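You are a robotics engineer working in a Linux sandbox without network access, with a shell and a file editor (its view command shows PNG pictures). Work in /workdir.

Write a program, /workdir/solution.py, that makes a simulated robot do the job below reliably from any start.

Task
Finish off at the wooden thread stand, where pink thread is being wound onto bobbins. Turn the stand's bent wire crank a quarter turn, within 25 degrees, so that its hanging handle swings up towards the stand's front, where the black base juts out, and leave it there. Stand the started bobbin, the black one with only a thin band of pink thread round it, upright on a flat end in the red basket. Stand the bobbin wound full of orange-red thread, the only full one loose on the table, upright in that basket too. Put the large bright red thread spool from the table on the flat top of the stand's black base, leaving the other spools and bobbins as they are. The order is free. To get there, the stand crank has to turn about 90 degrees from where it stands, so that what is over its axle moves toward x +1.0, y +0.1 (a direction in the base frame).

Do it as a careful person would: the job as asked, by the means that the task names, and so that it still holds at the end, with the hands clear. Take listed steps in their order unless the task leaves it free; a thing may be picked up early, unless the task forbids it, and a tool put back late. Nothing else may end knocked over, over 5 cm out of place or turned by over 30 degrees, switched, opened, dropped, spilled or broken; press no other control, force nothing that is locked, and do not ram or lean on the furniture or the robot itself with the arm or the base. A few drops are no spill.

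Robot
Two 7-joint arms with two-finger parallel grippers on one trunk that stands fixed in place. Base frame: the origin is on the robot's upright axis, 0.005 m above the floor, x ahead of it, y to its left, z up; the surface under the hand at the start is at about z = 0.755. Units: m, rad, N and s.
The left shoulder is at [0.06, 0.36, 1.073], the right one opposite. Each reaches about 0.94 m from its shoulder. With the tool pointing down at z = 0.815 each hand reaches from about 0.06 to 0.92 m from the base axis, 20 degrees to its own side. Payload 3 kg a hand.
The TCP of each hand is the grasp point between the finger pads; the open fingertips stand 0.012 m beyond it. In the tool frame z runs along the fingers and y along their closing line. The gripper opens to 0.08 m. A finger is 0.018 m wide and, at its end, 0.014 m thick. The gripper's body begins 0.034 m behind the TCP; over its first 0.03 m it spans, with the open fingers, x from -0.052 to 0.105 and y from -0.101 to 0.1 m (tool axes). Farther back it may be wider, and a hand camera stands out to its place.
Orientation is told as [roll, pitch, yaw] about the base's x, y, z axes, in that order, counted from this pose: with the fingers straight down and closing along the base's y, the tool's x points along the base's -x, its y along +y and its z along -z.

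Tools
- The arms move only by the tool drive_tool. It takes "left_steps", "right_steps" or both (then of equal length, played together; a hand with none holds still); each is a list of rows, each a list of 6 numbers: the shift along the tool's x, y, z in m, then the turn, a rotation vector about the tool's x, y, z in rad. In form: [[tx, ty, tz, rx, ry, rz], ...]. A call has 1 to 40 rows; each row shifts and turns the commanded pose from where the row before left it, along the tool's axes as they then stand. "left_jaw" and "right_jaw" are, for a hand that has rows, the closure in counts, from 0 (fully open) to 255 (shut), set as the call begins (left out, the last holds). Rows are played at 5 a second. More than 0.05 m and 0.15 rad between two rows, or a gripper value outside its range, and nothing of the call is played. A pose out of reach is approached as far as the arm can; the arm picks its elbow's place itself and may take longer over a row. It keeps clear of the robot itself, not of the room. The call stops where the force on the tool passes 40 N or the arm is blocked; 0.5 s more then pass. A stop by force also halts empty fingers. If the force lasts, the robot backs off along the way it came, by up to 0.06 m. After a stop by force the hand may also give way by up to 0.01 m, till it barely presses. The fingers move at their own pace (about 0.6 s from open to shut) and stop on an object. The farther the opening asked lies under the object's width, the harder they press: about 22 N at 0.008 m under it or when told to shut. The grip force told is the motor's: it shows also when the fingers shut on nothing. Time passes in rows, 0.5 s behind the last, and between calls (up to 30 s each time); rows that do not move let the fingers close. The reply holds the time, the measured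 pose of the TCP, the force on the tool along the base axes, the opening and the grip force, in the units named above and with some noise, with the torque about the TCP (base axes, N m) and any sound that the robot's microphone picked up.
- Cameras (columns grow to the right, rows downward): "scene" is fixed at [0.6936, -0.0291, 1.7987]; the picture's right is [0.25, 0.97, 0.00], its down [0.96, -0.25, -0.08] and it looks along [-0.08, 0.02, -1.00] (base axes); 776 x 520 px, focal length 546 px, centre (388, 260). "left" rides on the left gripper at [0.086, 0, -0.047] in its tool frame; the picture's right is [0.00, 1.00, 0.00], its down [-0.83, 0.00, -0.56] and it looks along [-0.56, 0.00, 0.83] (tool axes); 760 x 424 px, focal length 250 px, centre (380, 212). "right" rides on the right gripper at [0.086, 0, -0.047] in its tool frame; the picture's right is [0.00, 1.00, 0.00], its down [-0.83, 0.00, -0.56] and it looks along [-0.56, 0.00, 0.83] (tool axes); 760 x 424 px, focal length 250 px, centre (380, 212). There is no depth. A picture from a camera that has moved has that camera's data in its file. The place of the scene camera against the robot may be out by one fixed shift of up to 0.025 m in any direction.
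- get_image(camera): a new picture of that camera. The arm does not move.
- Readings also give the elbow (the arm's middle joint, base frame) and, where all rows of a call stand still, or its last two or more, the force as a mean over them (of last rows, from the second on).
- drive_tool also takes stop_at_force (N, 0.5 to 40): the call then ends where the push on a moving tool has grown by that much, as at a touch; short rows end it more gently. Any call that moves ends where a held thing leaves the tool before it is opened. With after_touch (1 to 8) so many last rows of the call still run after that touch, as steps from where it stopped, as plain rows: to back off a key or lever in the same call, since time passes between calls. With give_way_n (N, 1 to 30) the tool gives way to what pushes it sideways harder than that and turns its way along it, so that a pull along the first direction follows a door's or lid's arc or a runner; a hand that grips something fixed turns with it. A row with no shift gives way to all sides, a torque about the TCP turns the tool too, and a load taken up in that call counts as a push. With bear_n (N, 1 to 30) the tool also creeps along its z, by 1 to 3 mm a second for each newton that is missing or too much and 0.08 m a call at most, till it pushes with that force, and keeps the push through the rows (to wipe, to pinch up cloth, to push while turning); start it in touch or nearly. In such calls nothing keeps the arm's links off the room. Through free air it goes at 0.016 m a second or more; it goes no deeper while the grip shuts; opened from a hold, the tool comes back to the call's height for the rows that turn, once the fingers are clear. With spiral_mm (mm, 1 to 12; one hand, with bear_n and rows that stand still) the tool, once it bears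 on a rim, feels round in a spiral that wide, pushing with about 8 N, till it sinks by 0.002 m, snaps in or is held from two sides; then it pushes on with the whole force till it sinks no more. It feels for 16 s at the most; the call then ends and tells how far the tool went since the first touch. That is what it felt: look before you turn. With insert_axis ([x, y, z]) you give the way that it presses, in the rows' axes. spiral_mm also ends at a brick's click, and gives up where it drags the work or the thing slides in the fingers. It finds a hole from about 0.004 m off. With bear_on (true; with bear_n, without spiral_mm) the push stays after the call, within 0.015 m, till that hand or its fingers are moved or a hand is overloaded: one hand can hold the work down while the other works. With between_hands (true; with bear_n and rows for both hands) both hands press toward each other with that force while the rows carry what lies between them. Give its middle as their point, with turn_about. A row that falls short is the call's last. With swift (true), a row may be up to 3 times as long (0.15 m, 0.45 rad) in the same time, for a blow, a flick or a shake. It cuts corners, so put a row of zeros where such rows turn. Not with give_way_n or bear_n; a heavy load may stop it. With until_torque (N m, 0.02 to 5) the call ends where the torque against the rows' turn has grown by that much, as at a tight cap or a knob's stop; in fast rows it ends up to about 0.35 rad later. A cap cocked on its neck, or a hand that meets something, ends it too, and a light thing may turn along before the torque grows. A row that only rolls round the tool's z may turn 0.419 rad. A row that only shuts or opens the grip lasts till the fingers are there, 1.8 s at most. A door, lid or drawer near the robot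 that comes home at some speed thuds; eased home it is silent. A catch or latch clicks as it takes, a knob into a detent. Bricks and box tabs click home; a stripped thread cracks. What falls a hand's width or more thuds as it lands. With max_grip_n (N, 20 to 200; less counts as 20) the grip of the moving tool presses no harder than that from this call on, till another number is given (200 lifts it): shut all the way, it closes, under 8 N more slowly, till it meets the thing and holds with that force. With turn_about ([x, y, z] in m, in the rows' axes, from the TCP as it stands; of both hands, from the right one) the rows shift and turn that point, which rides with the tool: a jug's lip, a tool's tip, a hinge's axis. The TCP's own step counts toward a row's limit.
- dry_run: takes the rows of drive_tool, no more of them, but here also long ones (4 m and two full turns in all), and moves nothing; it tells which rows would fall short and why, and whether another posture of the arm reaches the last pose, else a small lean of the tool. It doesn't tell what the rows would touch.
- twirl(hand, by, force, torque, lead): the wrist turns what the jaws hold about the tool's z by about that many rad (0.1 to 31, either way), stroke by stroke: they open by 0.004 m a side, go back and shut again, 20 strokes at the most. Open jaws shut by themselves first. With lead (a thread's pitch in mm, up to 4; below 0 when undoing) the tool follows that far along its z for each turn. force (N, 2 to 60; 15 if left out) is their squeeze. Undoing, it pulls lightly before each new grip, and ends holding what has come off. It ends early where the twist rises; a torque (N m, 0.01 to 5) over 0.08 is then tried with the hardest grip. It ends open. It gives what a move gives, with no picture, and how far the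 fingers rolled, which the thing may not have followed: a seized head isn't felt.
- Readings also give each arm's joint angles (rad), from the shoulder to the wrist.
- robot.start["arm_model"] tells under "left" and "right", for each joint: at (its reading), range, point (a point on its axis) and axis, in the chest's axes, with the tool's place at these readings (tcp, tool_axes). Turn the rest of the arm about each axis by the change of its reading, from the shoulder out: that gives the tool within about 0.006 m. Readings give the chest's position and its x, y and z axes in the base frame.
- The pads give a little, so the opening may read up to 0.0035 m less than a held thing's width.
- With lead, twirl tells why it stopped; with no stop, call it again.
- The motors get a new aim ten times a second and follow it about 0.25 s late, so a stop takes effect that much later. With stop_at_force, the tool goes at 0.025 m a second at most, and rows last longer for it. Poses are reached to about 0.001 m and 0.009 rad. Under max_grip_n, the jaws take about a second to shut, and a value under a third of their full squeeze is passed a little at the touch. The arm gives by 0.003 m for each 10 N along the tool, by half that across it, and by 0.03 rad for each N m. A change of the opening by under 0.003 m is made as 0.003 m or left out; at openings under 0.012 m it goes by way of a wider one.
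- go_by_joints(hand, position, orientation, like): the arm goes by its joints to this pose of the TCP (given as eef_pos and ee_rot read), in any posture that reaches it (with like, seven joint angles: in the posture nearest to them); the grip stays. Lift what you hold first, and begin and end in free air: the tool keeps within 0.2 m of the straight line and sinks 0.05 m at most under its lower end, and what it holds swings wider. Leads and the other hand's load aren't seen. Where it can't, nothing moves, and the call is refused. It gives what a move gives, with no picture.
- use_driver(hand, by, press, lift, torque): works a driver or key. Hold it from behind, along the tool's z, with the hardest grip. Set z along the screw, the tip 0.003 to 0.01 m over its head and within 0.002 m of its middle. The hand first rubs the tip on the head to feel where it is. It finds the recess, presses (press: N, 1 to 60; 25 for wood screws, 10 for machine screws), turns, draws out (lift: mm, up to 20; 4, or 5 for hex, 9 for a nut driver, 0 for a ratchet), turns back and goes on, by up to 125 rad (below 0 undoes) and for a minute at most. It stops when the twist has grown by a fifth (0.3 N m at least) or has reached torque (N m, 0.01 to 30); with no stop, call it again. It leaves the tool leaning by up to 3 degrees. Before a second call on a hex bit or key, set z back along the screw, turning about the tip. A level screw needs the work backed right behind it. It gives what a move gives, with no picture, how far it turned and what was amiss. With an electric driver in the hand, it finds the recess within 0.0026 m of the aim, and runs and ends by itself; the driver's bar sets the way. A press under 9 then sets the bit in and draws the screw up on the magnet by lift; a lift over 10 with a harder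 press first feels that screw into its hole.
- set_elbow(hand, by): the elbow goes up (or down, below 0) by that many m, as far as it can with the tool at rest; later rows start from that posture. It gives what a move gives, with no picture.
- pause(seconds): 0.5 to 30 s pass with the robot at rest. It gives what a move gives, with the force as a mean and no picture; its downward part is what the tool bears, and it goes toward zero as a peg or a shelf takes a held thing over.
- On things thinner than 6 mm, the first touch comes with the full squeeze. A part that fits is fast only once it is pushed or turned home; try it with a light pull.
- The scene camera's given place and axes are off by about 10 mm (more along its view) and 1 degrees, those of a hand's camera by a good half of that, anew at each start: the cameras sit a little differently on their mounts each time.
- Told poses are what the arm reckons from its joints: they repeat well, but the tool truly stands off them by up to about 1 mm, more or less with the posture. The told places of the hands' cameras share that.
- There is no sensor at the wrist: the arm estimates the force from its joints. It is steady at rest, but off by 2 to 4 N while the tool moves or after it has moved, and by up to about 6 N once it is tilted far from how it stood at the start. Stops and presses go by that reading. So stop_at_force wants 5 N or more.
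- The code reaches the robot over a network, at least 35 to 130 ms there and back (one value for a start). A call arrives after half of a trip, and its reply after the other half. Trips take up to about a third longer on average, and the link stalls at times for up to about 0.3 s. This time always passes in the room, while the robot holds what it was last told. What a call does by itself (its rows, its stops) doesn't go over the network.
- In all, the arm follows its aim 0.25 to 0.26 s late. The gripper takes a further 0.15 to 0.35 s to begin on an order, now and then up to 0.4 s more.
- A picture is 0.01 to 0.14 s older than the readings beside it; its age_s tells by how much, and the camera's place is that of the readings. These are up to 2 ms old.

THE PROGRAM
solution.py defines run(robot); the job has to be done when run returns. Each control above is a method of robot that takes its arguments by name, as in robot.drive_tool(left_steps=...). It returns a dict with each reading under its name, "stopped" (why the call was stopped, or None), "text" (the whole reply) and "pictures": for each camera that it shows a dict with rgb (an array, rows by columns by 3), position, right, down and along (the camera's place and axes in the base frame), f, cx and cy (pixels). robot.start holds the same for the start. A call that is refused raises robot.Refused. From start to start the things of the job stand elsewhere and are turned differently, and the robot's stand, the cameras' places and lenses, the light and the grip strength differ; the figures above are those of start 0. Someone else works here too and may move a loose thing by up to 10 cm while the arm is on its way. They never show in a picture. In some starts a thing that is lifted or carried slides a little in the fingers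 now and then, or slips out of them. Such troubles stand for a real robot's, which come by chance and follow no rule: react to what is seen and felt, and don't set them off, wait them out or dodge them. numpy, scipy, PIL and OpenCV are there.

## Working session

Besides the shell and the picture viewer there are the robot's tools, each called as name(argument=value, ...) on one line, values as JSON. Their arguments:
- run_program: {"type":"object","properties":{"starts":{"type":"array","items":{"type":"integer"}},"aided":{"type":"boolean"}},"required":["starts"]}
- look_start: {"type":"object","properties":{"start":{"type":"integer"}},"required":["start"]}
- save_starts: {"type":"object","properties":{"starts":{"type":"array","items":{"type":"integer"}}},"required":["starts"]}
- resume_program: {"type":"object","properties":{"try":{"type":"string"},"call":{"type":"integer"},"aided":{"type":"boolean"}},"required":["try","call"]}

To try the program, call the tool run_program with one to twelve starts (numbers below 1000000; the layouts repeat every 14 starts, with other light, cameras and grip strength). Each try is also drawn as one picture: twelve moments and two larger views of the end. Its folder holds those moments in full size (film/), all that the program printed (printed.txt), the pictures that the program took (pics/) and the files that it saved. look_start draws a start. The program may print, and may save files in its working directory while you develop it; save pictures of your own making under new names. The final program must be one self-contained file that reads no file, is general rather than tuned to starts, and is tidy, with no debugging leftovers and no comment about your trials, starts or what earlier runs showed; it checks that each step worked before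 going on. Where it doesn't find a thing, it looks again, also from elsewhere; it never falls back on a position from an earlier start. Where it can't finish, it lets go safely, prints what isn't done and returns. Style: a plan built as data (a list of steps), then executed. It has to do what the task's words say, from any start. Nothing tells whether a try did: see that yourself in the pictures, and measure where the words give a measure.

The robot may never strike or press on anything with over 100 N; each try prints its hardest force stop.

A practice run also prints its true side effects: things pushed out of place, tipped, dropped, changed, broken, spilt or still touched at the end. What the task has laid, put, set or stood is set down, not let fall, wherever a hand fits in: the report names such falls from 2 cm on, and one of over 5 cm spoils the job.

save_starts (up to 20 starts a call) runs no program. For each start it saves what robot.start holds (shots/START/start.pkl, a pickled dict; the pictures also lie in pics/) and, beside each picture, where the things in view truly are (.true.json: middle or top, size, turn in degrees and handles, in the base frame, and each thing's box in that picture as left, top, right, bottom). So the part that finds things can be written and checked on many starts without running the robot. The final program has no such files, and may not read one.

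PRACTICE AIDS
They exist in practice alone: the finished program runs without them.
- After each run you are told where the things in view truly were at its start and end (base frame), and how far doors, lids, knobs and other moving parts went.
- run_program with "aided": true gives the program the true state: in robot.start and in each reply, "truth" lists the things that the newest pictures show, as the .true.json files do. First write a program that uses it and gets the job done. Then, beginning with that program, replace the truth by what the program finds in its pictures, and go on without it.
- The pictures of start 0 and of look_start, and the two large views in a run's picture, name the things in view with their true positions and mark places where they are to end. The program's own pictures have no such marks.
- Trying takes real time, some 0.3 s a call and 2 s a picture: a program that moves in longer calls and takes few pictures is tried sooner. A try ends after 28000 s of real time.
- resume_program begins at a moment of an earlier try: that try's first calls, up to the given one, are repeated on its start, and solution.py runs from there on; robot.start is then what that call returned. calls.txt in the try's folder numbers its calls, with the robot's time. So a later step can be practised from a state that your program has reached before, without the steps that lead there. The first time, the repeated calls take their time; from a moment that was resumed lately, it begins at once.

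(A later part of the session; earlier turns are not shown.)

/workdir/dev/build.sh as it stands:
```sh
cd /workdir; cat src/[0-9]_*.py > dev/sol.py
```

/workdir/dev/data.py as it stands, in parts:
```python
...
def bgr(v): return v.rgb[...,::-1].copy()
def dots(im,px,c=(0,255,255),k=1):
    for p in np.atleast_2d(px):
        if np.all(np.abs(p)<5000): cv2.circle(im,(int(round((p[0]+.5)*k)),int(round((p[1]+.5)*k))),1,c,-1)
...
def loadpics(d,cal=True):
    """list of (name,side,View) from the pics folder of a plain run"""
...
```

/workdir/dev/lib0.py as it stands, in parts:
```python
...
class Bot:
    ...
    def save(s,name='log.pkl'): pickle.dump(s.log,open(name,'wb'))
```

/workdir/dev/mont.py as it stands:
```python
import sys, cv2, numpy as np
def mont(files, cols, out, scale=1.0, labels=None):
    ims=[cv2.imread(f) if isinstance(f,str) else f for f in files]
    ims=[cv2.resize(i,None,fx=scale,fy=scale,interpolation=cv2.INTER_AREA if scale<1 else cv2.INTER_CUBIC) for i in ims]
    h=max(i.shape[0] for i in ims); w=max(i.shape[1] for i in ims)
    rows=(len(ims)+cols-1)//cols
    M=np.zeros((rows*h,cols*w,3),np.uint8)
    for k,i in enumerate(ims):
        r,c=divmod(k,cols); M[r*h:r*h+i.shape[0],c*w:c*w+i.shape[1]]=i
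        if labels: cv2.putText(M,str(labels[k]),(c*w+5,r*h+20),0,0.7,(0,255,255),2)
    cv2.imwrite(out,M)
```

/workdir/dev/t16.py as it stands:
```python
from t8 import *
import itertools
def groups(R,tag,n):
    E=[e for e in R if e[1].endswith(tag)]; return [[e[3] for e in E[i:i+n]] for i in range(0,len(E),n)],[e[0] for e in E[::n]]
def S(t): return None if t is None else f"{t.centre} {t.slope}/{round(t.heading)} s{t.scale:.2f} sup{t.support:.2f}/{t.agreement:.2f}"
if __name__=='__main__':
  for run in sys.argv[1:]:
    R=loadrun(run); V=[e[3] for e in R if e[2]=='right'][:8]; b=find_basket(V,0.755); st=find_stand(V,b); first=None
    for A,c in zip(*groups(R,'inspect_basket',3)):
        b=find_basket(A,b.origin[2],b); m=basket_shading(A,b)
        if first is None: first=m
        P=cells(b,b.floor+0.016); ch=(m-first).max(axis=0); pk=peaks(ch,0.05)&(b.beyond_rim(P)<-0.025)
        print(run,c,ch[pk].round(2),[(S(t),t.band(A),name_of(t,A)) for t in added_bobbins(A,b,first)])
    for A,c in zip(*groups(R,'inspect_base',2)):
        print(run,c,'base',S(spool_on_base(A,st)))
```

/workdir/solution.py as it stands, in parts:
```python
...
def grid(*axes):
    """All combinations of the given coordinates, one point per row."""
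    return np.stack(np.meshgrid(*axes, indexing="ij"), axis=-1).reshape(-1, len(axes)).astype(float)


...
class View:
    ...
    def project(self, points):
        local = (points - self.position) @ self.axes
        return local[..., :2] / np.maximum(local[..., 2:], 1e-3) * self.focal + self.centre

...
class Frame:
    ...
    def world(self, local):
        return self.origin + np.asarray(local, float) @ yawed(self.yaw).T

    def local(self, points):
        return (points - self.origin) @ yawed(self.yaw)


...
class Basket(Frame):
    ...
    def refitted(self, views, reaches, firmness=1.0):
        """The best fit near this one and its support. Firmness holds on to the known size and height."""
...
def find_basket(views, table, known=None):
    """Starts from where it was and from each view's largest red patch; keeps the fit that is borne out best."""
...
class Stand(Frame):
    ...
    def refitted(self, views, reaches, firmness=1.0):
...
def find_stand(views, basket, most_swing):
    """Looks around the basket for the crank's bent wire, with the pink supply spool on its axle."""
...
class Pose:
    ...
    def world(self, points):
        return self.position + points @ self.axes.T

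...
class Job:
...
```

run_program(starts=[300,301,302,303,304,305,306])

```text
start 300: the program ran to its end; ended at 322 s after 204 calls; force stops 0; side effects: none; picture: runs/030_start300/film.png
truly, at the start (base frame, m): stand crank middle [0.926, -0.06, 0.953], turned to 0.1 degrees (shut 0.0, open 360.0); started bobbin middle [0.477, -0.007, 0.768], turned -18.0 degrees; red basket top [0.771, -0.216, 0.756], turned -100.0 degrees; wound bobbin middle [0.414, -0.071, 0.768], turned 156.0 degrees; large thread spool middle [0.534, 0.15, 0.773], turned -95.0 degrees; thread stand base top [0.858, 0.021, 0.831], turned -95.0 degrees; right lid clip middle [0.707, 0.377, 0.847], turned to 0.0 degrees (shut 0.0, open 95.0); empty bobbin middle [0.714, 0.234, 0.768], turned -57.0 degrees; front lid clip middle [0.619, 0.452, 0.848], turned to 0.0 degrees (shut 0.0, open 95.0); filament tape roll middle [0.574, -0.48, 0.814], turned 113.0 degrees; empty bobbin middle [0.75, 0.188, 0.768], turned -35.0 degrees; empty bobbin middle [0.747, 0.222, 0.768], turned -57.0 degrees; empty bobbin middle [0.739, 0.258, 0.768], turned -82.0 degrees; empty bobbin middle [0.734, 0.293, 0.768], turned -45.0 degrees; red basket middle [0.771, -0.216, 0.796], turned -100.0 degrees; clip lid middle [0.714, 0.443, 0.856], turned -95.0 degrees
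truly, at the end (base frame, m): stand crank middle [0.916, -0.061, 0.972], turned to -90.5 degrees (shut 0.0, open 360.0); started bobbin middle [0.699, -0.198, 0.772], turned -55.0 degrees; red basket top [0.771, -0.216, 0.756], turned -100.0 degrees; wound bobbin middle [0.723, -0.229, 0.772], turned -175.0 degrees; large thread spool middle [0.837, -0.018, 0.851], turned -110.0 degrees; thread stand base top [0.859, 0.019, 0.831], turned -95.0 degrees; clip lid middle [0.714, 0.443, 0.856], turned -95.0 degrees; right lid clip middle [0.707, 0.377, 0.847], turned to 0.0 degrees (shut 0.0, open 95.0)
truly, parts that move: stand crank turns from 0 (shut) to 360 (open) degrees: 0.1 at the start, -90.7 to 0.1 on the way, -90.5 at the end; right lid clip turns from 0 (shut) to 95 (open) degrees: 0 at the start, 0 to 0 on the way, 0 at the end; front lid clip turns from 0 (shut) to 95 (open) degrees: 0 at the start, 0 to 0 on the way, 0 at the end; left lid clip turns from 0 (shut) to 95 (open) degrees: 0 at the start, 0 to 0 on the way, 0 at the end; back lid clip turns from 0 (shut) to 95 (open) degrees: 0 at the start, 0 to 0 on the way, 0 at the end; supply spool turns from 0 (shut) to 360 (open) degrees: 0 at the start, 0 to 0 on the way, 0 at the end
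While trying to stand the wound bobbin in the basket: it slipped out of the fingers.
While trying to stand the wound bobbin in the basket: the wound bobbin is no longer where it was.

start 301: the program ran to its end; ended at 274 s after 167 calls; force stops 0; side effects: none; picture: runs/030_start301/film.png
truly, at the start (base frame, m): stand crank middle [0.933, -0.121, 0.96], turned to 0.0 degrees (shut 0.0, open 360.0); started bobbin middle [0.615, 0.009, 0.774], turned 115.0 degrees; red basket top [0.777, -0.277, 0.763], turned -100.0 degrees; wound bobbin middle [0.534, -0.173, 0.774], turned 17.0 degrees; large thread spool middle [0.542, 0.091, 0.779], turned -96.0 degrees; thread stand base top [0.865, -0.04, 0.838], turned -96.0 degrees; right lid clip middle [0.717, 0.316, 0.854], turned to 0.0 degrees (shut 0.0, open 95.0); empty bobbin middle [0.723, 0.174, 0.774], turned -58.0 degrees; front lid clip middle [0.629, 0.392, 0.854], turned to 0.0 degrees (shut 0.0, open 95.0); empty bobbin middle [0.748, 0.198, 0.774], turned -82.0 degrees; empty bobbin middle [0.755, 0.162, 0.774], turned -57.0 degrees; empty bobbin middle [0.759, 0.127, 0.774], turned -36.0 degrees; empty bobbin middle [0.743, 0.232, 0.774], turned -45.0 degrees; clip lid middle [0.724, 0.382, 0.863], turned -96.0 degrees; empty bobbin middle [0.784, 0.188, 0.774], turned -37.0 degrees; empty bobbin middle [0.777, 0.221, 0.774], turned -71.0 degrees
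truly, at the end (base frame, m): stand crank middle [0.923, -0.122, 0.978], turned to -89.4 degrees (shut 0.0, open 360.0); started bobbin middle [0.705, -0.257, 0.778], turned 77.0 degrees; red basket top [0.777, -0.277, 0.763], turned -100.0 degrees; wound bobbin middle [0.725, -0.284, 0.778], turned 79.0 degrees; large thread spool middle [0.847, -0.07, 0.858], turned -80.0 degrees; thread stand base top [0.865, -0.043, 0.838], turned -95.0 degrees; front lid clip middle [0.629, 0.392, 0.854], turned to 0.0 degrees (shut 0.0, open 95.0); left lid clip middle [0.73, 0.448, 0.854], turned to 0.0 degrees (shut 0.0, open 95.0); clip lid middle [0.724, 0.382, 0.863], turned -96.0 degrees
truly, parts that move: stand crank turns from 0 (shut) to 360 (open) degrees: 0 at the start, -89.4 to 0.1 on the way, -89.4 at the end; right lid clip turns from 0 (shut) to 95 (open) degrees: 0 at the start, 0 to 0 on the way, 0 at the end; front lid clip turns from 0 (shut) to 95 (open) degrees: 0 at the start, 0 to 0 on the way, 0 at the end; back lid clip turns from 0 (shut) to 95 (open) degrees: 0 at the start, 0 to 0 on the way, 0 at the end; left lid clip turns from 0 (shut) to 95 (open) degrees: 0 at the start, 0 to 0 on the way, 0 at the end; supply spool turns from 0 (shut) to 360 (open) degrees: 0 at the start, 0 to 191 on the way, 191 at the end

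start 302: the program ran to its end; ended at 306 s after 192 calls; force stops 0; side effects: none; picture: runs/030_start302/film.png
truly, at the start (base frame, m): stand crank middle [0.93, -0.074, 0.953], turned to 0.0 degrees (shut 0.0, open 360.0); started bobbin middle [0.657, 0.024, 0.767], turned -50.0 degrees; red basket top [0.773, -0.228, 0.756], turned -101.0 degrees; wound bobbin middle [0.516, -0.012, 0.767], turned 112.0 degrees; large thread spool middle [0.541, 0.142, 0.772], turned -96.0 degrees; thread stand base top [0.863, 0.008, 0.831], turned -96.0 degrees; filament tape roll middle [0.575, -0.488, 0.811], turned 112.0 degrees; empty bobbin middle [0.722, 0.223, 0.767], turned -58.0 degrees; right lid clip middle [0.718, 0.366, 0.847], turned to 0.0 degrees (shut 0.0, open 95.0); open carton middle [0.672, -0.458, 0.798], turned -102.0 degrees; front lid clip middle [0.63, 0.442, 0.847], turned to 0.0 degrees (shut 0.0, open 95.0); empty bobbin middle [0.758, 0.176, 0.767], turned -36.0 degrees; empty bobbin middle [0.755, 0.211, 0.767], turned -57.0 degrees; empty bobbin middle [0.748, 0.247, 0.767], turned -83.0 degrees; empty bobbin middle [0.743, 0.281, 0.767], turned -46.0 degrees; wound bobbin middle [0.677, -0.509, 0.772], turned -3.0 degrees
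truly, at the end (base frame, m): stand crank middle [0.92, -0.074, 0.971], turned to -89.9 degrees (shut 0.0, open 360.0); started bobbin middle [0.703, -0.207, 0.771], turned -73.0 degrees; red basket top [0.773, -0.228, 0.756], turned -101.0 degrees; wound bobbin middle [0.727, -0.239, 0.771], turned 143.0 degrees; large thread spool middle [0.842, -0.021, 0.851], turned -81.0 degrees; thread stand base top [0.863, 0.007, 0.831], turned -96.0 degrees; front lid clip middle [0.63, 0.442, 0.847], turned to 0.0 degrees (shut 0.0, open 95.0); clip lid middle [0.725, 0.432, 0.856], turned -96.0 degrees; right lid clip middle [0.718, 0.366, 0.847], turned to 0.0 degrees (shut 0.0, open 95.0)
truly, parts that move: stand crank turns from 0 (shut) to 360 (open) degrees: 0 at the start, -90 to 0.1 on the way, -89.9 at the end; right lid clip turns from 0 (shut) to 95 (open) degrees: 0 at the start, 0 to 0 on the way, 0 at the end; front lid clip turns from 0 (shut) to 95 (open) degrees: 0 at the start, 0 to 0 on the way, 0 at the end; left lid clip turns from 0 (shut) to 95 (open) degrees: 0 at the start, 0 to 0 on the way, 0 at the end; back lid clip turns from 0 (shut) to 95 (open) degrees: 0 at the start, 0 to 0 on the way, 0 at the end; supply spool turns from 0 (shut) to 360 (open) degrees: 0 at the start, 0 to 364.4 on the way, 364.4 at the end
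While trying to stand the started bobbin in the basket: it slipped out of the fingers.

start 303: the program ran to its end; ended at 261 s after 167 calls; force stops 0; side effects: none; picture: runs/030_start303/film.png
truly, at the start (base frame, m): stand crank middle [0.92, -0.047, 0.965], turned to 0.0 degrees (shut 0.0, open 360.0); started bobbin middle [0.513, 0.038, 0.779], turned -176.0 degrees; red basket top [0.768, -0.206, 0.768], turned -99.0 degrees; wound bobbin middle [0.439, -0.019, 0.779], turned -64.0 degrees; large thread spool middle [0.524, 0.156, 0.784], turned -94.0 degrees; thread stand base top [0.85, 0.033, 0.843], turned -94.0 degrees; right lid clip middle [0.693, 0.386, 0.859], turned to 0.0 degrees (shut 0.0, open 95.0); clip lid middle [0.698, 0.452, 0.868], turned -94.0 degrees; front lid clip middle [0.603, 0.459, 0.859], turned to 0.0 degrees (shut 0.0, open 95.0); empty bobbin middle [0.702, 0.243, 0.779], turned -56.0 degrees; empty bobbin middle [0.721, 0.302, 0.779], turned -44.0 degrees; empty bobbin middle [0.727, 0.268, 0.779], turned -81.0 degrees; empty bobbin middle [0.735, 0.232, 0.779], turned -55.0 degrees; empty bobbin middle [0.755, 0.292, 0.779], turned -70.0 degrees; back lid clip middle [0.793, 0.444, 0.859], turned to 0.0 degrees (shut 0.0, open 95.0); empty bobbin middle [0.763, 0.259, 0.779], turned -35.0 degrees
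truly, at the end (base frame, m): stand crank middle [0.91, -0.048, 0.983], turned to -91.0 degrees (shut 0.0, open 360.0); started bobbin middle [0.695, -0.189, 0.783], turned 148.0 degrees; red basket top [0.768, -0.206, 0.768], turned -99.0 degrees; wound bobbin middle [0.718, -0.219, 0.783], turned -31.0 degrees; large thread spool middle [0.828, 0.0, 0.863], turned -78.0 degrees; thread stand base top [0.851, 0.031, 0.843], turned -94.0 degrees; front lid clip middle [0.603, 0.459, 0.859], turned to 0.0 degrees (shut 0.0, open 95.0); clip lid middle [0.698, 0.452, 0.868], turned -94.0 degrees; left lid clip middle [0.703, 0.517, 0.859], turned to 0.0 degrees (shut 0.0, open 95.0); right lid clip middle [0.693, 0.386, 0.859], turned to 0.0 degrees (shut 0.0, open 95.0); clear box middle [0.698, 0.452, 0.818], turned -94.0 degrees; short silver lure middle [0.636, 0.472, 0.777], turned -15.0 degrees
truly, parts that move: stand crank turns from 0 (shut) to 360 (open) degrees: 0 at the start, -91 to 0 on the way, -91 at the end; right lid clip turns from 0 (shut) to 95 (open) degrees: 0 at the start, 0 to 0 on the way, 0 at the end; front lid clip turns from 0 (shut) to 95 (open) degrees: 0 at the start, 0 to 0 on the way, 0 at the end; back lid clip turns from 0 (shut) to 95 (open) degrees: 0 at the start, 0 to 0 on the way, 0 at the end; supply spool turns from 0 (shut) to 360 (open) degrees: 0 at the start, 0 to 0 on the way, -0 at the end; left lid clip turns from 0 (shut) to 95 (open) degrees: 0 at the start, 0 to 0 on the way, 0 at the end

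start 304: the program ran to its end; ended at 680 s after 459 calls; force stops 0; side effects: started bobbin was dropped, not set down; picture: runs/030_start304/film.png
truly, at the start (base frame, m): stand crank middle [0.903, -0.013, 0.966], turned to 0.0 degrees (shut 0.0, open 360.0); started bobbin middle [0.625, 0.07, 0.78], turned 102.0 degrees; red basket top [0.779, -0.194, 0.769], turned -90.0 degrees; wound bobbin middle [0.453, -0.025, 0.78], turned 150.0 degrees; large thread spool middle [0.48, 0.124, 0.785], turned -85.0 degrees; thread stand base top [0.822, 0.054, 0.844], turned -85.0 degrees; right lid clip middle [0.61, 0.377, 0.86], turned to 0.0 degrees (shut 0.0, open 95.0); front lid clip middle [0.51, 0.435, 0.86], turned to 0.0 degrees (shut 0.0, open 95.0); clip lid middle [0.605, 0.443, 0.869], turned -85.0 degrees; empty bobbin middle [0.642, 0.238, 0.78], turned -47.0 degrees; empty bobbin middle [0.663, 0.266, 0.78], turned -72.0 degrees; empty bobbin middle [0.651, 0.299, 0.78], turned -35.0 degrees; empty bobbin middle [0.677, 0.232, 0.78], turned -46.0 degrees; empty bobbin middle [0.686, 0.199, 0.78], turned -25.0 degrees; treble hook middle [0.555, 0.402, 0.781], turned -169.0 degrees; filament tape roll middle [0.634, -0.488, 0.825], turned 123.0 degrees
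truly, at the end (base frame, m): stand crank middle [0.893, -0.013, 0.984], turned to -89.0 degrees (shut 0.0, open 360.0); started bobbin middle [0.753, 0.052, 0.78], turned -31.0 degrees; red basket top [0.779, -0.194, 0.769], turned -90.0 degrees; wound bobbin middle [0.734, -0.215, 0.784], turned -170.0 degrees; large thread spool middle [0.805, 0.02, 0.864], turned -70.0 degrees; thread stand base top [0.822, 0.055, 0.844], turned -85.0 degrees; front lid clip middle [0.51, 0.435, 0.86], turned to 0.0 degrees (shut 0.0, open 95.0); left lid clip middle [0.599, 0.509, 0.86], turned to 0.0 degrees (shut 0.0, open 95.0); clip lid middle [0.605, 0.443, 0.869], turned -85.0 degrees; right lid clip middle [0.61, 0.377, 0.86], turned to 0.0 degrees (shut 0.0, open 95.0); back lid clip middle [0.7, 0.451, 0.86], turned to 0.0 degrees (shut 0.0, open 95.0); squat reel box lid middle [0.771, 0.571, 0.893], turned to -0.0 degrees (shut 0.0, open 120.0); clear box middle [0.605, 0.443, 0.819], turned -85.0 degrees; yellow lure middle [0.791, 0.423, 0.911], turned -127.0 degrees; treble hook middle [0.555, 0.402, 0.781], turned -169.0 degrees; medium silver lure middle [0.6, 0.445, 0.778], turned -70.0 degrees
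truly, parts that move: stand crank turns from 0 (shut) to 360 (open) degrees: 0 at the start, -89 to 0.2 on the way, -89 at the end; right lid clip turns from 0 (shut) to 95 (open) degrees: 0 at the start, 0 to 0 on the way, 0 at the end; front lid clip turns from 0 (shut) to 95 (open) degrees: 0 at the start, 0 to 0 on the way, 0 at the end; back lid clip turns from 0 (shut) to 95 (open) degrees: 0 at the start, 0 to 0 on the way, 0 at the end; tall reel box lid turns from 0 (shut) to 120 (open) degrees: -0 at the start, -0 to -0 on the way, -0 at the end; supply spool turns from 0 (shut) to 360 (open) degrees: 0 at the start, 0 to 1.1 on the way, 1.1 at the end; left lid clip turns from 0 (shut) to 95 (open) degrees: 0 at the start, 0 to 0 on the way, 0 at the end; squat reel box lid turns from 0 (shut) to 120 (open) degrees: -0 at the start, -0 to -0 on the way, -0 at the end
While trying to stand the started bobbin in the basket: it slipped out of the fingers.
While trying to stand the started bobbin in the basket: it slipped out of the fingers.
While trying to stand the started bobbin in the basket: the started bobbin is nowhere in sight.
While trying to stand the started bobbin in the basket: the started bobbin is nowhere in sight.
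While trying to stand the started bobbin in the basket: the started bobbin is nowhere in sight.
While trying to stand the started bobbin in the basket: the started bobbin is nowhere in sight.
While trying to stand the started bobbin in the basket: the started bobbin is nowhere in sight.
While trying to stand the started bobbin in the basket: the started bobbin is nowhere in sight.
While trying to stand the started bobbin in the basket: the started bobbin is nowhere in sight.
While trying to stand the started bobbin in the basket: the started bobbin is nowhere in sight.
While trying to stand the started bobbin in the basket: the started bobbin is nowhere in sight.
Not done: stand the started bobbin in the basket.

start 305: the program ran to its end; ended at 296 s after 192 calls; force stops 0; side effects: none; picture: runs/030_start305/film.png
truly, at the start (base frame, m): stand crank middle [0.888, 0.015, 0.962], turned to 0.0 degrees (shut 0.0, open 360.0); started bobbin middle [0.586, 0.079, 0.777], turned -27.0 degrees; red basket top [0.755, -0.16, 0.765], turned -93.0 degrees; wound bobbin middle [0.504, -0.088, 0.777], turned -92.0 degrees; large thread spool middle [0.471, 0.172, 0.782], turned -88.0 degrees; thread stand base top [0.81, 0.086, 0.84], turned -88.0 degrees; right lid clip middle [0.614, 0.419, 0.856], turned to 0.0 degrees (shut 0.0, open 95.0); clip lid middle [0.611, 0.485, 0.865], turned -88.0 degrees; filament tape roll middle [0.595, -0.447, 0.822], turned 120.0 degrees; empty bobbin middle [0.639, 0.278, 0.777], turned -50.0 degrees; empty bobbin middle [0.661, 0.306, 0.777], turned -74.0 degrees; front lid clip middle [0.516, 0.482, 0.856], turned to 0.0 degrees (shut 0.0, open 95.0); empty bobbin middle [0.673, 0.271, 0.777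], turned -49.0 degrees; empty bobbin middle [0.651, 0.339, 0.777], turned -37.0 degrees; yellow lure middle [0.796, 0.456, 0.898], turned -129.0 degrees; empty bobbin middle [0.681, 0.237, 0.777], turned -28.0 degrees
truly, at the end (base frame, m): stand crank middle [0.878, 0.014, 0.98], turned to -90.4 degrees (shut 0.0, open 360.0); started bobbin middle [0.682, -0.147, 0.781], turned -58.0 degrees; red basket top [0.754, -0.16, 0.765], turned -93.0 degrees; wound bobbin middle [0.707, -0.178, 0.781], turned -56.0 degrees; large thread spool middle [0.793, 0.055, 0.86], turned -73.0 degrees; thread stand base top [0.81, 0.085, 0.84], turned -88.0 degrees; front lid clip middle [0.516, 0.482, 0.856], turned to 0.0 degrees (shut 0.0, open 95.0); clip lid middle [0.611, 0.485, 0.865], turned -88.0 degrees; right lid clip middle [0.614, 0.419, 0.856], turned to 0.0 degrees (shut 0.0, open 95.0); back lid clip middle [0.707, 0.489, 0.856], turned to 0.0 degrees (shut 0.0, open 95.0); clear box middle [0.611, 0.485, 0.815], turned -88.0 degrees; yellow lure middle [0.796, 0.456, 0.898], turned -129.0 degrees; treble hook middle [0.559, 0.446, 0.777], turned -172.0 degrees; medium silver lure middle [0.607, 0.487, 0.775], turned -73.0 degrees; medium silver lure middle [0.634, 0.512, 0.775], turned -75.0 degrees
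truly, parts that move: stand crank turns from 0 (shut) to 360 (open) degrees: 0 at the start, -90.4 to 0.1 on the way, -90.4 at the end; right lid clip turns from 0 (shut) to 95 (open) degrees: 0 at the start, 0 to 0 on the way, 0 at the end; front lid clip turns from 0 (shut) to 95 (open) degrees: 0 at the start, 0 to 0 on the way, 0 at the end; tall reel box lid turns from 0 (shut) to 120 (open) degrees: -0 at the start, -0 to -0 on the way, -0 at the end; supply spool turns from 0 (shut) to 360 (open) degrees: 0 at the start, 0 to 291 on the way, 291 at the end; left lid clip turns from 0 (shut) to 95 (open) degrees: 0 at the start, 0 to 0 on the way, 0 at the end; squat reel box lid turns from 0 (shut) to 120 (open) degrees: -0 at the start, -0 to -0 on the way, -0 at the end; back lid clip turns from 0 (shut) to 95 (open) degrees: 0 at the start, 0 to 0 on the way, 0 at the end
While trying to stand the wound bobbin in the basket: the wound bobbin is no longer where it was.

start 306: the program ran to its end; ended at 270 s after 172 calls; force stops 0; side effects: none; picture: runs/030_start306/film.png
truly, at the start (base frame, m): stand crank middle [0.912, -0.012, 0.958], turned to 0.0 degrees (shut 0.0, open 360.0); started bobbin middle [0.586, 0.012, 0.772], turned -169.0 degrees; red basket top [0.779, -0.188, 0.761], turned -92.0 degrees; wound bobbin middle [0.52, -0.112, 0.772], turned 31.0 degrees; large thread spool middle [0.495, 0.143, 0.777], turned -88.0 degrees; thread stand base top [0.833, 0.059, 0.836], turned -88.0 degrees; empty bobbin middle [0.704, 0.209, 0.772], turned -27.0 degrees; empty bobbin middle [0.662, 0.25, 0.772], turned -50.0 degrees; empty bobbin middle [0.696, 0.243, 0.772], turned -49.0 degrees; right lid clip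 middle [0.636, 0.391, 0.852], turned to 0.0 degrees (shut 0.0, open 95.0); empty bobbin middle [0.684, 0.278, 0.772], turned -74.0 degrees; empty bobbin middle [0.739, 0.237, 0.772], turned -83.0 degrees; empty bobbin middle [0.72, 0.273, 0.772], turned -29.0 degrees; empty bobbin middle [0.674, 0.311, 0.772], turned -37.0 degrees; supply spool middle [0.913, 0.056, 0.972], turned to 0.0 degrees (shut 0.0, open 360.0); empty bobbin middle [0.709, 0.305, 0.772], turned -63.0 degrees
truly, at the end (base frame, m): stand crank middle [0.902, -0.013, 0.975], turned to -88.7 degrees (shut 0.0, open 360.0); started bobbin middle [0.715, -0.171, 0.776], turned 154.0 degrees; red basket top [0.779, -0.188, 0.761], turned -92.0 degrees; wound bobbin middle [0.69, -0.246, 0.776], turned 71.0 degrees; large thread spool middle [0.816, 0.023, 0.856], turned -71.0 degrees; thread stand base top [0.834, 0.058, 0.836], turned -87.0 degrees; front lid clip middle [0.538, 0.453, 0.852], turned to 0.0 degrees (shut 0.0, open 95.0); clip lid middle [0.634, 0.457, 0.861], turned -88.0 degrees; left lid clip middle [0.631, 0.523, 0.852], turned to 0.0 degrees (shut 0.0, open 95.0); right lid clip middle [0.636, 0.391, 0.852], turned to 0.0 degrees (shut 0.0, open 95.0); back lid clip middle [0.729, 0.461, 0.852], turned to 0.0 degrees (shut 0.0, open 95.0); clear box middle [0.633, 0.457, 0.81], turned -88.0 degrees; yellow lure middle [0.818, 0.428, 0.907], turned -129.0 degrees; squat reel box lid middle [0.806, 0.577, 0.877], turned to -0.0 degrees (shut 0.0, open 120.0)
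truly, parts that move: stand crank turns from 0 (shut) to 360 (open) degrees: 0 at the start, -88.7 to 0.1 on the way, -88.7 at the end; right lid clip turns from 0 (shut) to 95 (open) degrees: 0 at the start, 0 to 0 on the way, 0 at the end; supply spool turns from 0 (shut) to 360 (open) degrees: 0 at the start, 0 to 128.1 on the way, 128.1 at the end; front lid clip turns from 0 (shut) to 95 (open) degrees: 0 at the start, 0 to 0 on the way, 0 at the end; back lid clip turns from 0 (shut) to 95 (open) degrees: 0 at the start, 0 to 0 on the way, 0 at the end; tall reel box lid turns from 0 (shut) to 120 (open) degrees: -0 at the start, -0 to -0 on the way, -0 at the end; left lid clip turns from 0 (shut) to 95 (open) degrees: 0 at the start, 0 to 0 on the way, 0 at the end; squat reel box lid turns from 0 (shut) to 120 (open) degrees: -0 at the start, -0 to -0 on the way, -0 at the end
```

View /workdir/runs/030_start304/film.png

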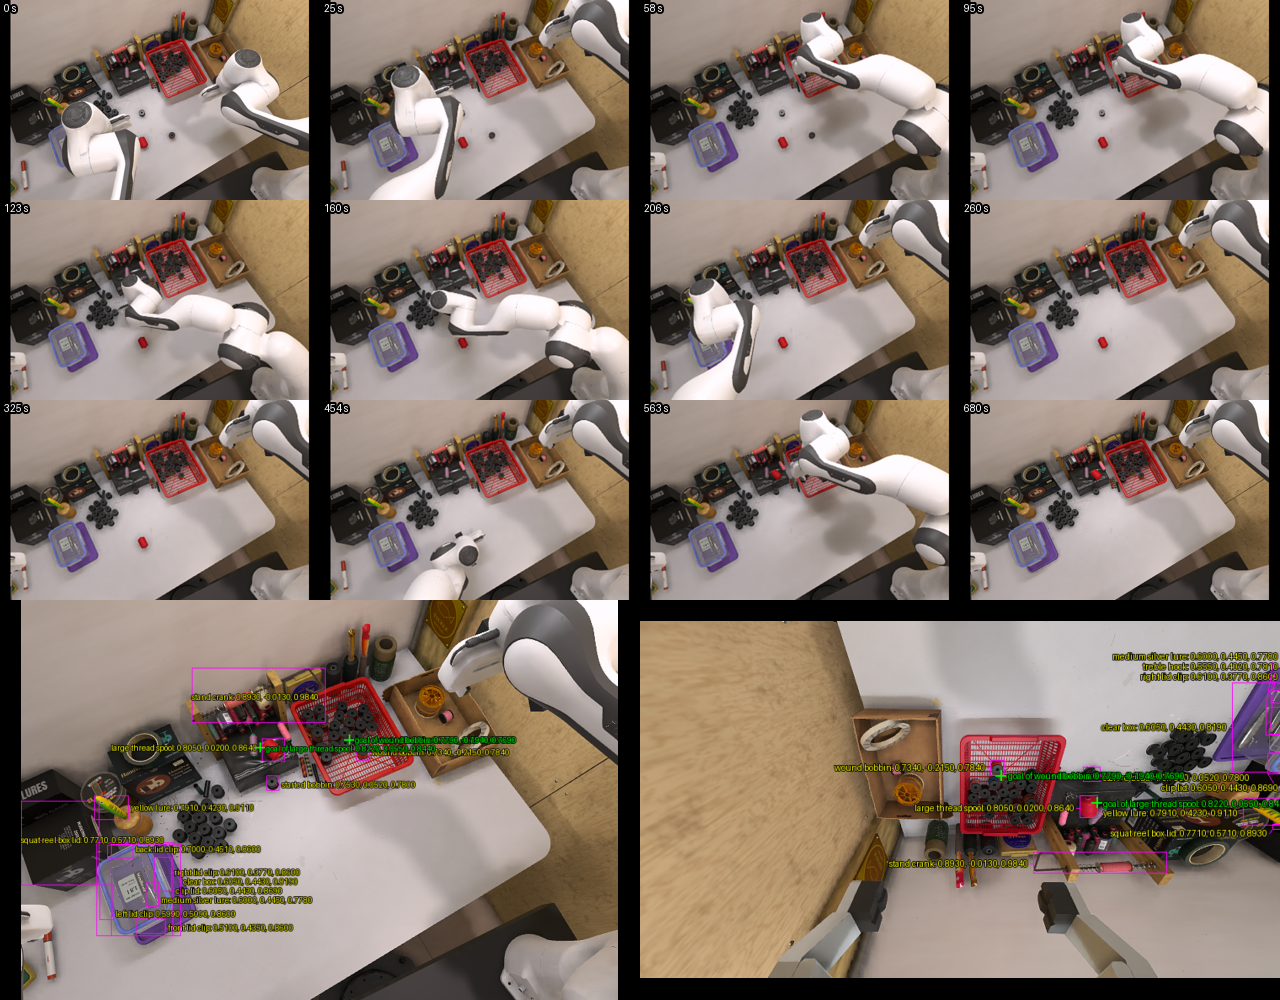

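```bash
cd /workdir && ls runs/030_start304 runs/030_start304/pics | head -150; sed -n 1,220p runs/030_start304/calls.txt | cut -c1-160
```

```text
runs/030_start304:
calls.txt
film
film.png
pics
printed.txt
solution.py

runs/030_start304/pics:
000_left.json
000_left.png
000_right.json
000_right.png
000_scene.json
000_scene.png
003_left.json
003_left.png
006_left.json
006_left.png
008_left.json
008_left.png
010_left.json
010_left.png
013_left.json
013_left.png
015_left.json
015_left.png
018_left.json
018_left.png
020_left.json
020_left.png
026_right.json
026_right.png
028_right.json
028_right.png
030_right.json
030_right.png
033_right.json
033_right.png
035_right.json
035_right.png
037_right.json
037_right.png
040_right.json
040_right.png
042_right.json
042_right.png
045_right.json
045_right.png
047_right.json
047_right.png
049_right.json
049_right.png
052_right.json
052_right.png
054_right.json
054_right.png
059_right.json
059_right.png
067_right.json
067_right.png
077_right.json
077_right.png
079_right.json
079_right.png
081_right.json
081_right.png
086_left.json
086_left.png
092_right.json
092_right.png
096_right.json
096_right.png
107_right.json
107_right.png
109_right.json
109_right.png
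111_right.json
111_right.png
116_left.json
116_left.png
121_right.json
121_right.png
126_right.json
126_right.png
135_right.json
135_right.png
137_right.json
137_right.png
139_right.json
139_right.png
144_left.json
144_left.png
149_right.json
149_right.png
153_left.json
153_left.png
156_left.json
156_left.png
158_left.json
158_left.png
160_left.json
160_left.png
162_left.json
162_left.png
167_right.json
167_right.png
169_right.json
169_right.png
171_right.json
171_right.png
173_right.json
173_right.png
175_right.json
175_right.png
178_right.json
178_right.png
180_right.json
180_right.png
182_right.json
182_right.png
187_left.json
187_left.png
189_left.json
189_left.png
191_left.json
191_left.png
193_left.json
193_left.png
195_left.json
195_left.png
200_right.json
200_right.png
202_right.json
202_right.png
204_right.json
204_right.png
206_right.json
206_right.png
208_right.json
208_right.png
211_right.json
211_right.png
213_right.json
213_right.png
215_right.json
215_right.png
219_left.json
219_left.png
221_left.json
1 2.4 s drive_tool
2 3.8 s drive_tool
3 3.8 s get_image
4 6.2 s drive_tool
5 6.3 s get_image
6 8.7 s drive_tool
7 8.8 s get_image
8 11.2 s drive_tool
9 11.2 s get_image
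10 13.4 s drive_tool
11 13.5 s get_image
12 15.7 s drive_tool
13 15.8 s get_image
14 18.2 s drive_tool
15 18.2 s get_image
16 20.8 s drive_tool
17 20.9 s get_image
18 25.4 s go_by_joints
19 29.2 s drive_tool
20 31.1 s drive_tool
21 31.2 s get_image
22 33.6 s drive_tool
23 33.7 s get_image
24 36.1 s drive_tool
25 36.1 s get_image
26 38.5 s drive_tool
27 38.6 s get_image
28 40.8 s drive_tool
29 40.8 s get_image
30 43.0 s drive_tool
31 43.1 s get_image
32 45.5 s drive_tool
33 45.6 s get_image
34 48.2 s drive_tool
35 48.2 s get_image
36 57.7 s drive_tool
37 57.8 s get_image
38 59.3 s drive_tool
39 59.4 s get_image
40 60.8 s drive_tool
41 60.9 s get_image
42 65.1 s drive_tool
43 65.2 s get_image
44 67.7 s drive_tool
45 67.8 s get_image
46 68.0 s dry_run
47 69.2 s drive_tool
48 71.2 s drive_tool
49 71.3 s get_image
50 73.9 s drive_tool
51 75.5 s drive_tool
52 76.7 s drive_tool
53 78.1 s dry_run
54 81.9 s drive_tool
55 82.0 s get_image
56 83.7 s drive_tool
57 85.1 s drive_tool
58 88.9 s drive_tool
59 90.1 s drive_tool
60 91.8 s drive_tool
61 93.0 s drive_tool
62 95.2 s drive_tool
63 95.3 s get_image
64 96.9 s drive_tool
65 97.0 s get_image
66 98.3 s drive_tool
67 98.4 s get_image
68 102.2 s drive_tool
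69 104.5 s go_by_joints
70 107.3 s drive_tool
71 107.4 s get_image
72 109.1 s go_by_joints
73 112.2 s drive_tool
74 115.4 s drive_tool
75 115.5 s get_image
76 115.9 s dry_run
77 118.0 s drive_tool
78 120.0 s drive_tool
79 120.1 s get_image
80 122.7 s drive_tool
81 124.3 s drive_tool
82 125.4 s drive_tool
83 126.4 s dry_run
84 127.9 s drive_tool
85 128.8 s drive_tool
86 130.2 s drive_tool
87 132.5 s drive_tool
88 132.6 s get_image
89 134.2 s drive_tool
90 134.3 s get_image
91 135.7 s drive_tool
92 135.8 s get_image
93 139.5 s drive_tool
94 141.8 s go_by_joints
95 144.6 s drive_tool
96 144.6 s get_image
97 146.3 s go_by_joints
98 149.4 s drive_tool
99 152.7 s drive_tool
100 152.8 s get_image
101 153.1 s dry_run
102 155.1 s drive_tool
103 160.1 s drive_tool
104 160.1 s get_image
105 162.7 s drive_tool
106 164.5 s drive_tool
107 165.7 s drive_tool
108 166.6 s dry_run
109 170.6 s drive_tool
110 172.2 s drive_tool
111 175.3 s drive_tool
112 175.4 s get_image
113 177.0 s drive_tool
114 177.1 s get_image
115 178.5 s drive_tool
116 178.6 s get_image
117 182.3 s drive_tool
118 184.0 s go_by_joints
119 186.0 s drive_tool
120 186.2 s get_image
121 188.0 s go_by_joints
122 191.2 s drive_tool
123 194.1 s drive_tool
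124 194.2 s get_image
125 198.5 s drive_tool
126 200.8 s go_by_joints
127 203.8 s drive_tool
128 203.8 s get_image
129 205.6 s drive_tool
130 205.7 s get_image
131 207.8 s drive_tool
132 207.9 s get_image
133 209.7 s drive_tool
134 209.8 s get_image
135 211.6 s drive_tool
136 211.7 s get_image
137 213.1 s go_by_joints
138 216.1 s drive_tool
139 218.7 s drive_tool
140 218.7 s get_image
141 220.5 s drive_tool
142 220.6 s get_image
143 222.7 s drive_tool
144 222.8 s get_image
145 224.6 s drive_tool
146 224.7 s get_image
147 226.4 s drive_tool
148 226.5 s get_image
149 232.6 s drive_tool
150 232.7 s get_image
151 234.4 s drive_tool
152 234.5 s get_image
153 236.0 s drive_tool
154 236.1 s get_image
155 240.9 s drive_tool
156 243.2 s go_by_joints
157 246.1 s drive_tool
158 246.2 s get_image
159 248.0 s drive_tool
160 248.1 s get_image
161 250.2 s drive_tool
162 250.3 s get_image
163 252.1 s drive_tool
164 252.2 s get_image
165 253.9 s drive_tool
166 254.0 s get_image
167 256.1 s go_by_joints
168 259.8 s drive_tool
169 262.4 s drive_tool
170 262.4 s get_image
171 264.2 s drive_tool
172 264.3 s get_image
173 266.3 s drive_tool
174 266.4 s get_image
175 268.3 s drive_tool
176 268.4 s get_image
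177 270.2 s drive_tool
178 270.3 s get_image
179 276.2 s drive_tool
180 276.3 s get_image
181 277.9 s drive_tool
182 278.0 s get_image
183 279.4 s drive_tool
184 279.4 s get_image
185 284.1 s drive_tool
186 285.8 s go_by_joints
187 287.9 s drive_tool
188 288.0 s get_image
189 289.8 s drive_tool
190 289.9 s get_image
191 291.9 s drive_tool
192 291.9 s get_image
193 293.7 s drive_tool
194 293.8 s get_image
195 295.6 s drive_tool
196 295.7 s get_image
197 297.1 s go_by_joints
198 300.2 s drive_tool
199 302.8 s drive_tool
200 302.9 s get_image
201 304.7 s drive_tool
202 304.8 s get_image
203 306.8 s drive_tool
204 306.8 s get_image
205 308.8 s drive_tool
206 308.9 s get_image
207 310.6 s drive_tool
208 310.7 s get_image
209 317.2 s drive_tool
210 317.3 s get_image
211 319.1 s drive_tool
212 319.1 s get_image
213 320.7 s drive_tool
214 320.8 s get_image
215 325.3 s drive_tool
216 327.0 s go_by_joints
217 329.2 s drive_tool
218 329.3 s get_image
219 331.1 s drive_tool
220 331.2 s get_image
```

```bash
cd /workdir && python - <<'E'
from PIL import Image
n=['144_left','149_right','158_left','171_right','116_left','121_right']
ims=[Image.open(f'runs/030_start304/pics/{k}.png') for k in n]
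W=Image.new('RGB',(760*2,424*3))
for i,im in enumerate(ims): W.paste(im,(760*(i%2),424*(i//2)))
W.save('/tmp/a304.png')
E
cat dev/data.py; cat dev/t34.py
```

```text
import sys,pickle,glob,os,time; sys.path.insert(0,'/workdir/dev')
os.environ.get('NOB') or os.system('sh /workdir/dev/build.sh')
from sol import *
from mont import mont
np.set_printoptions(suppress=True,precision=4,linewidth=200)
def tool_of(pic):
    C=np.column_stack([pic['right'],pic['down'],pic['along']]); M=np.array([[0,-0.8268,-0.5625],[1,0,0],[0,-0.5625,0.8268]])
    R=C@M.T; return np.array(pic['position'])-R@CAMERA_IN_TOOL,R,0.08
def load(s,run='006',cal=True):
    L=pickle.load(open(f'/workdir/runs/{run}_start{s}/log.pkl','rb')); D={}; T={}
    for t in L[0][2]['truth']: T.setdefault(t['name'],t)
    for tag,cam,r in L[1:]:
        p=r['pictures'][cam]; D.setdefault((cam,tag),[]).append(View(p,tool_of(p) if cam!='scene' else None))
    if cal:
        m=pickle.load(open('/workdir/dev/mounts.pkl','rb'))
        for (cam,tag),vs in D.items():
            if cam!='scene':
                for v in vs: v.mount(m[s,cam])
    return D,T
STARTS=[0,1,2,7,8,9]
def bgr(v): return v.rgb[...,::-1].copy()
def dots(im,px,c=(0,255,255),k=1):
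    for p in np.atleast_2d(px):
        if np.all(np.abs(p)<5000): cv2.circle(im,(int(round((p[0]+.5)*k)),int(round((p[1]+.5)*k))),1,c,-1)
def loadrun(d):
    """list of (call,tag,side,View,truth)"""
    L,M=pickle.load(open(f'/workdir/runs/{d}/log.pkl','rb')); out=[]
    for call,tag,side,p,tool,truth in L:
        p=dict(p); p['rgb']=cv2.imdecode(p['rgb'],1); v=View(p,tool)
        if M[side] is not None: v.mount(M[side])
        out.append((call,tag,side,v,truth))
    return out
def views(R,a,b): return [e[3] for e in R if a<=e[0]<=b]
import json
def loadpics(d,cal=True):
    """list of (name,side,View) from the pics folder of a plain run"""
    out=[]
    for f in sorted(glob.glob(f'/workdir/runs/{d}/pics/*.png')):
        n=os.path.basename(f)[:-4]
        if n.startswith('000'): continue
        p=json.load(open(f[:-4]+'.json')); p['rgb']=cv2.imread(f)[...,::-1].copy()
        out.append((n,n[4:],View(p,tool_of(p))))
    if cal:
        for side in ('left','right'):
            vs=[e[2] for e in out if e[1]==side]; m=calibrate(vs[:8])
            for v in vs: v.mount(m)
    return out
# replay every sight() of a run offline and compare with the truth
from t16 import *
import re
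def job_of(run):
    tr=open(f'/workdir/runs/{run}/trace.txt').read(); j=Job.__new__(Job); j.last_seen={}; j.first_views=[]; j.feet={}
    m=re.search(r'find_stand \[8\] Basket\(\[([^\]]*)\],([-\d.]+),([-\d.]+)\) -> Stand\(\[([^\]]*)\],([-\d.]+),sw([-\d.]+)',tr)
    j.basket=Basket(np.array(m[1].split(),float),float(m[2]),float(m[3])); j.stand=Stand(np.array(m[4].split(),float),float(m[5]),float(m[6])); j.table=j.basket.origin[2]
    return j,tr
if __name__=='__main__':
  for run in sys.argv[1:]:
    R=loadrun(run); j,tr=job_of(run); n=0
    for m in re.finditer(r'#(\d+) t\d+ sight \[(\d+)\] \[([^\]]*)\] ([\d.]+)',tr):
        if int(m[1])>R[-1][0] or n>8: break
        n+=1
        j.first_views=[e[3] for e in R[:16]]; E=[e for e in R if e[0]<=int(m[1])][-int(m[2]):]; t0=time.time()
        f=j.sight([e[3] for e in E],np.array(m[3].split(),float),float(m[4]))
        out=[]
        for k,t in f.items():
            T=[x for e in E for x in (e[4] or []) if x['name']=={'large spool':'large thread spool'}.get(k,k)]
            d=min([np.linalg.norm(np.array(x['centre'])[:2]-t.centre[:2]) for x in T],default=-1)
            out.append(f"{k[:2]} {t.slope}/{round(t.heading)} {t.support:.2f}/{t.agreement:.2f} d{d*1000:.0f}")
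        print(run[-7:],m[1],m[2],f'{time.time()-t0:.1f}s',' | '.join(out))
```

View /tmp/a304.png

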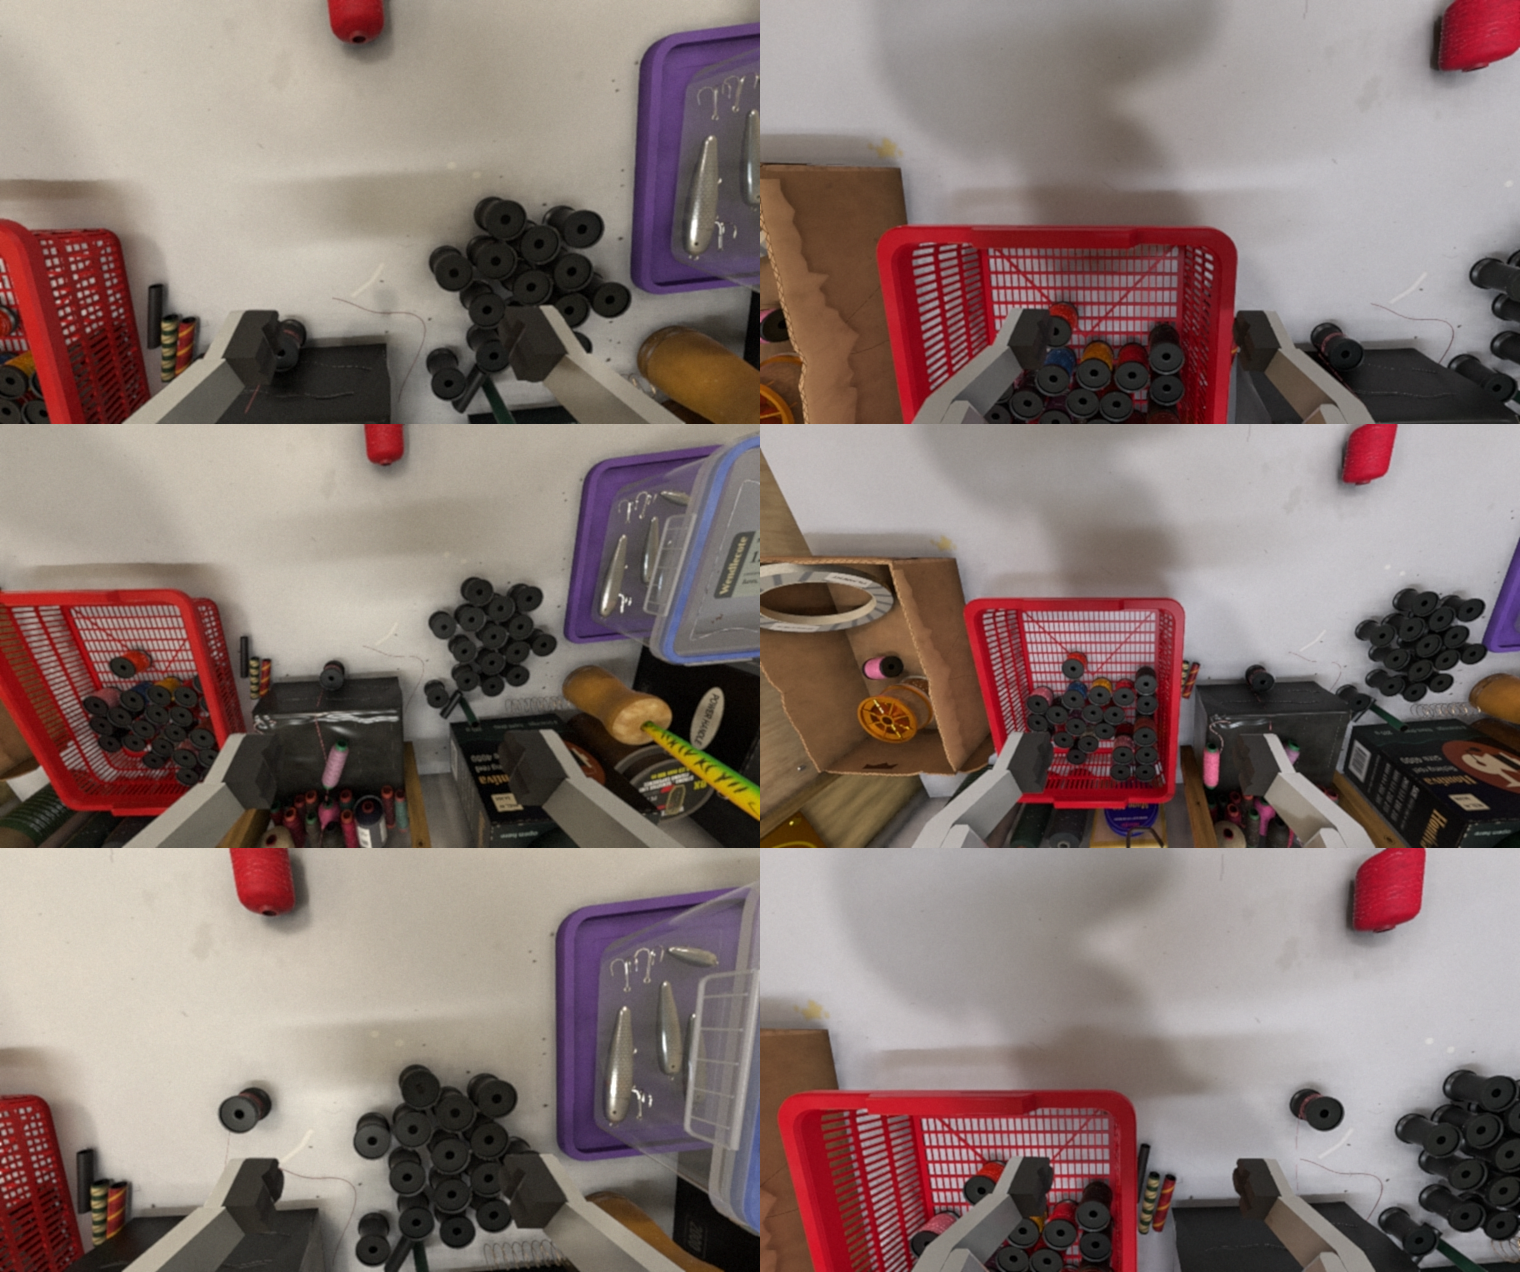

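```bash
cd /workdir && cp -r src src_v4 && cp solution.py dev/solution_v4.py && cd dev && grep -n "def match_edges\|def fit_shape\|def lumps\|def recognise\|class Thing\|def sight" ../src/*.py && cat > t50.py <<'E'
from data import *
def job_from(P):
    j=Job.__new__(Job); j.last_seen={}; j.feet={}; j.barred=[]
    L=[e[2] for e in P if e[1]=='left'][:8]; R=[e[2] for e in P if e[1]=='right'][:8]
    j.basket=find_basket(R,0.755); j.table=j.basket.origin[2]
    j.stand=find_stand(R,j.basket,60).refitted(L+R,(0.003,0.002))[0]; j.first_views=L+R
    return j
if __name__=='__main__':
    P=loadpics('030_start304'); j=job_from(P); V={n:v for n,_,v in P}
    print(j.basket,j.stand)
    print(j.stand.local(np.array([0.753,0.052,0.78])))
    ims=[]
    for n in ['144_left','149_right','158_left','171_right']:
        v=V[n]; k=3; im=cv2.resize(bgr(v),None,fx=k,fy=k)
        dots(im,v.project(j.stand.world(grid([-0.13],np.arange(-0.088,0.0881,0.004),[j.table-j.stand.origin[2]]))),k=k)
        c=(v.project(np.array([0.753,0.052,0.78]))*k).astype(int)
        im=cv2.copyMakeBorder(im,300,300,300,300,0); ims.append(im[c[1]+100:c[1]+500,c[0]:c[0]+600])
    cv2.imwrite('/tmp/b.png',np.vstack([np.hstack(ims[:2]),np.hstack(ims[2:])]))
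E
python t50.py
```

```text
../src/3_fit.py:21:def match_edges(view, points, segments_of, score, reach):
../src/3_fit.py:44:def fit_shape(views, shape, segments_of, score, start, spread, reaches):
../src/5_things.py:22:class Thing:
../src/5_things.py:101:def lumps(views, table, low, high):
../src/5_things.py:115:def recognise(views, place, ground, forms=None):
../src/5_things.py:131:def recognise_around(views, place, ground, form, spacing):
../src/8_job.py:201:    def sight(self, views, place, radius):
Basket(origin=array([ 0.7787, -0.1931,  0.7664]), yaw=np.float64(0.07157243523953953), scale=np.float64(0.9475498877118564)) Stand(origin=array([0.9002, 0.0592, 0.98  ]), yaw=np.float64(5.219700101250485), swing=np.float64(14.31139488482507))
[-0.1472  0.0062 -0.2   ]
```

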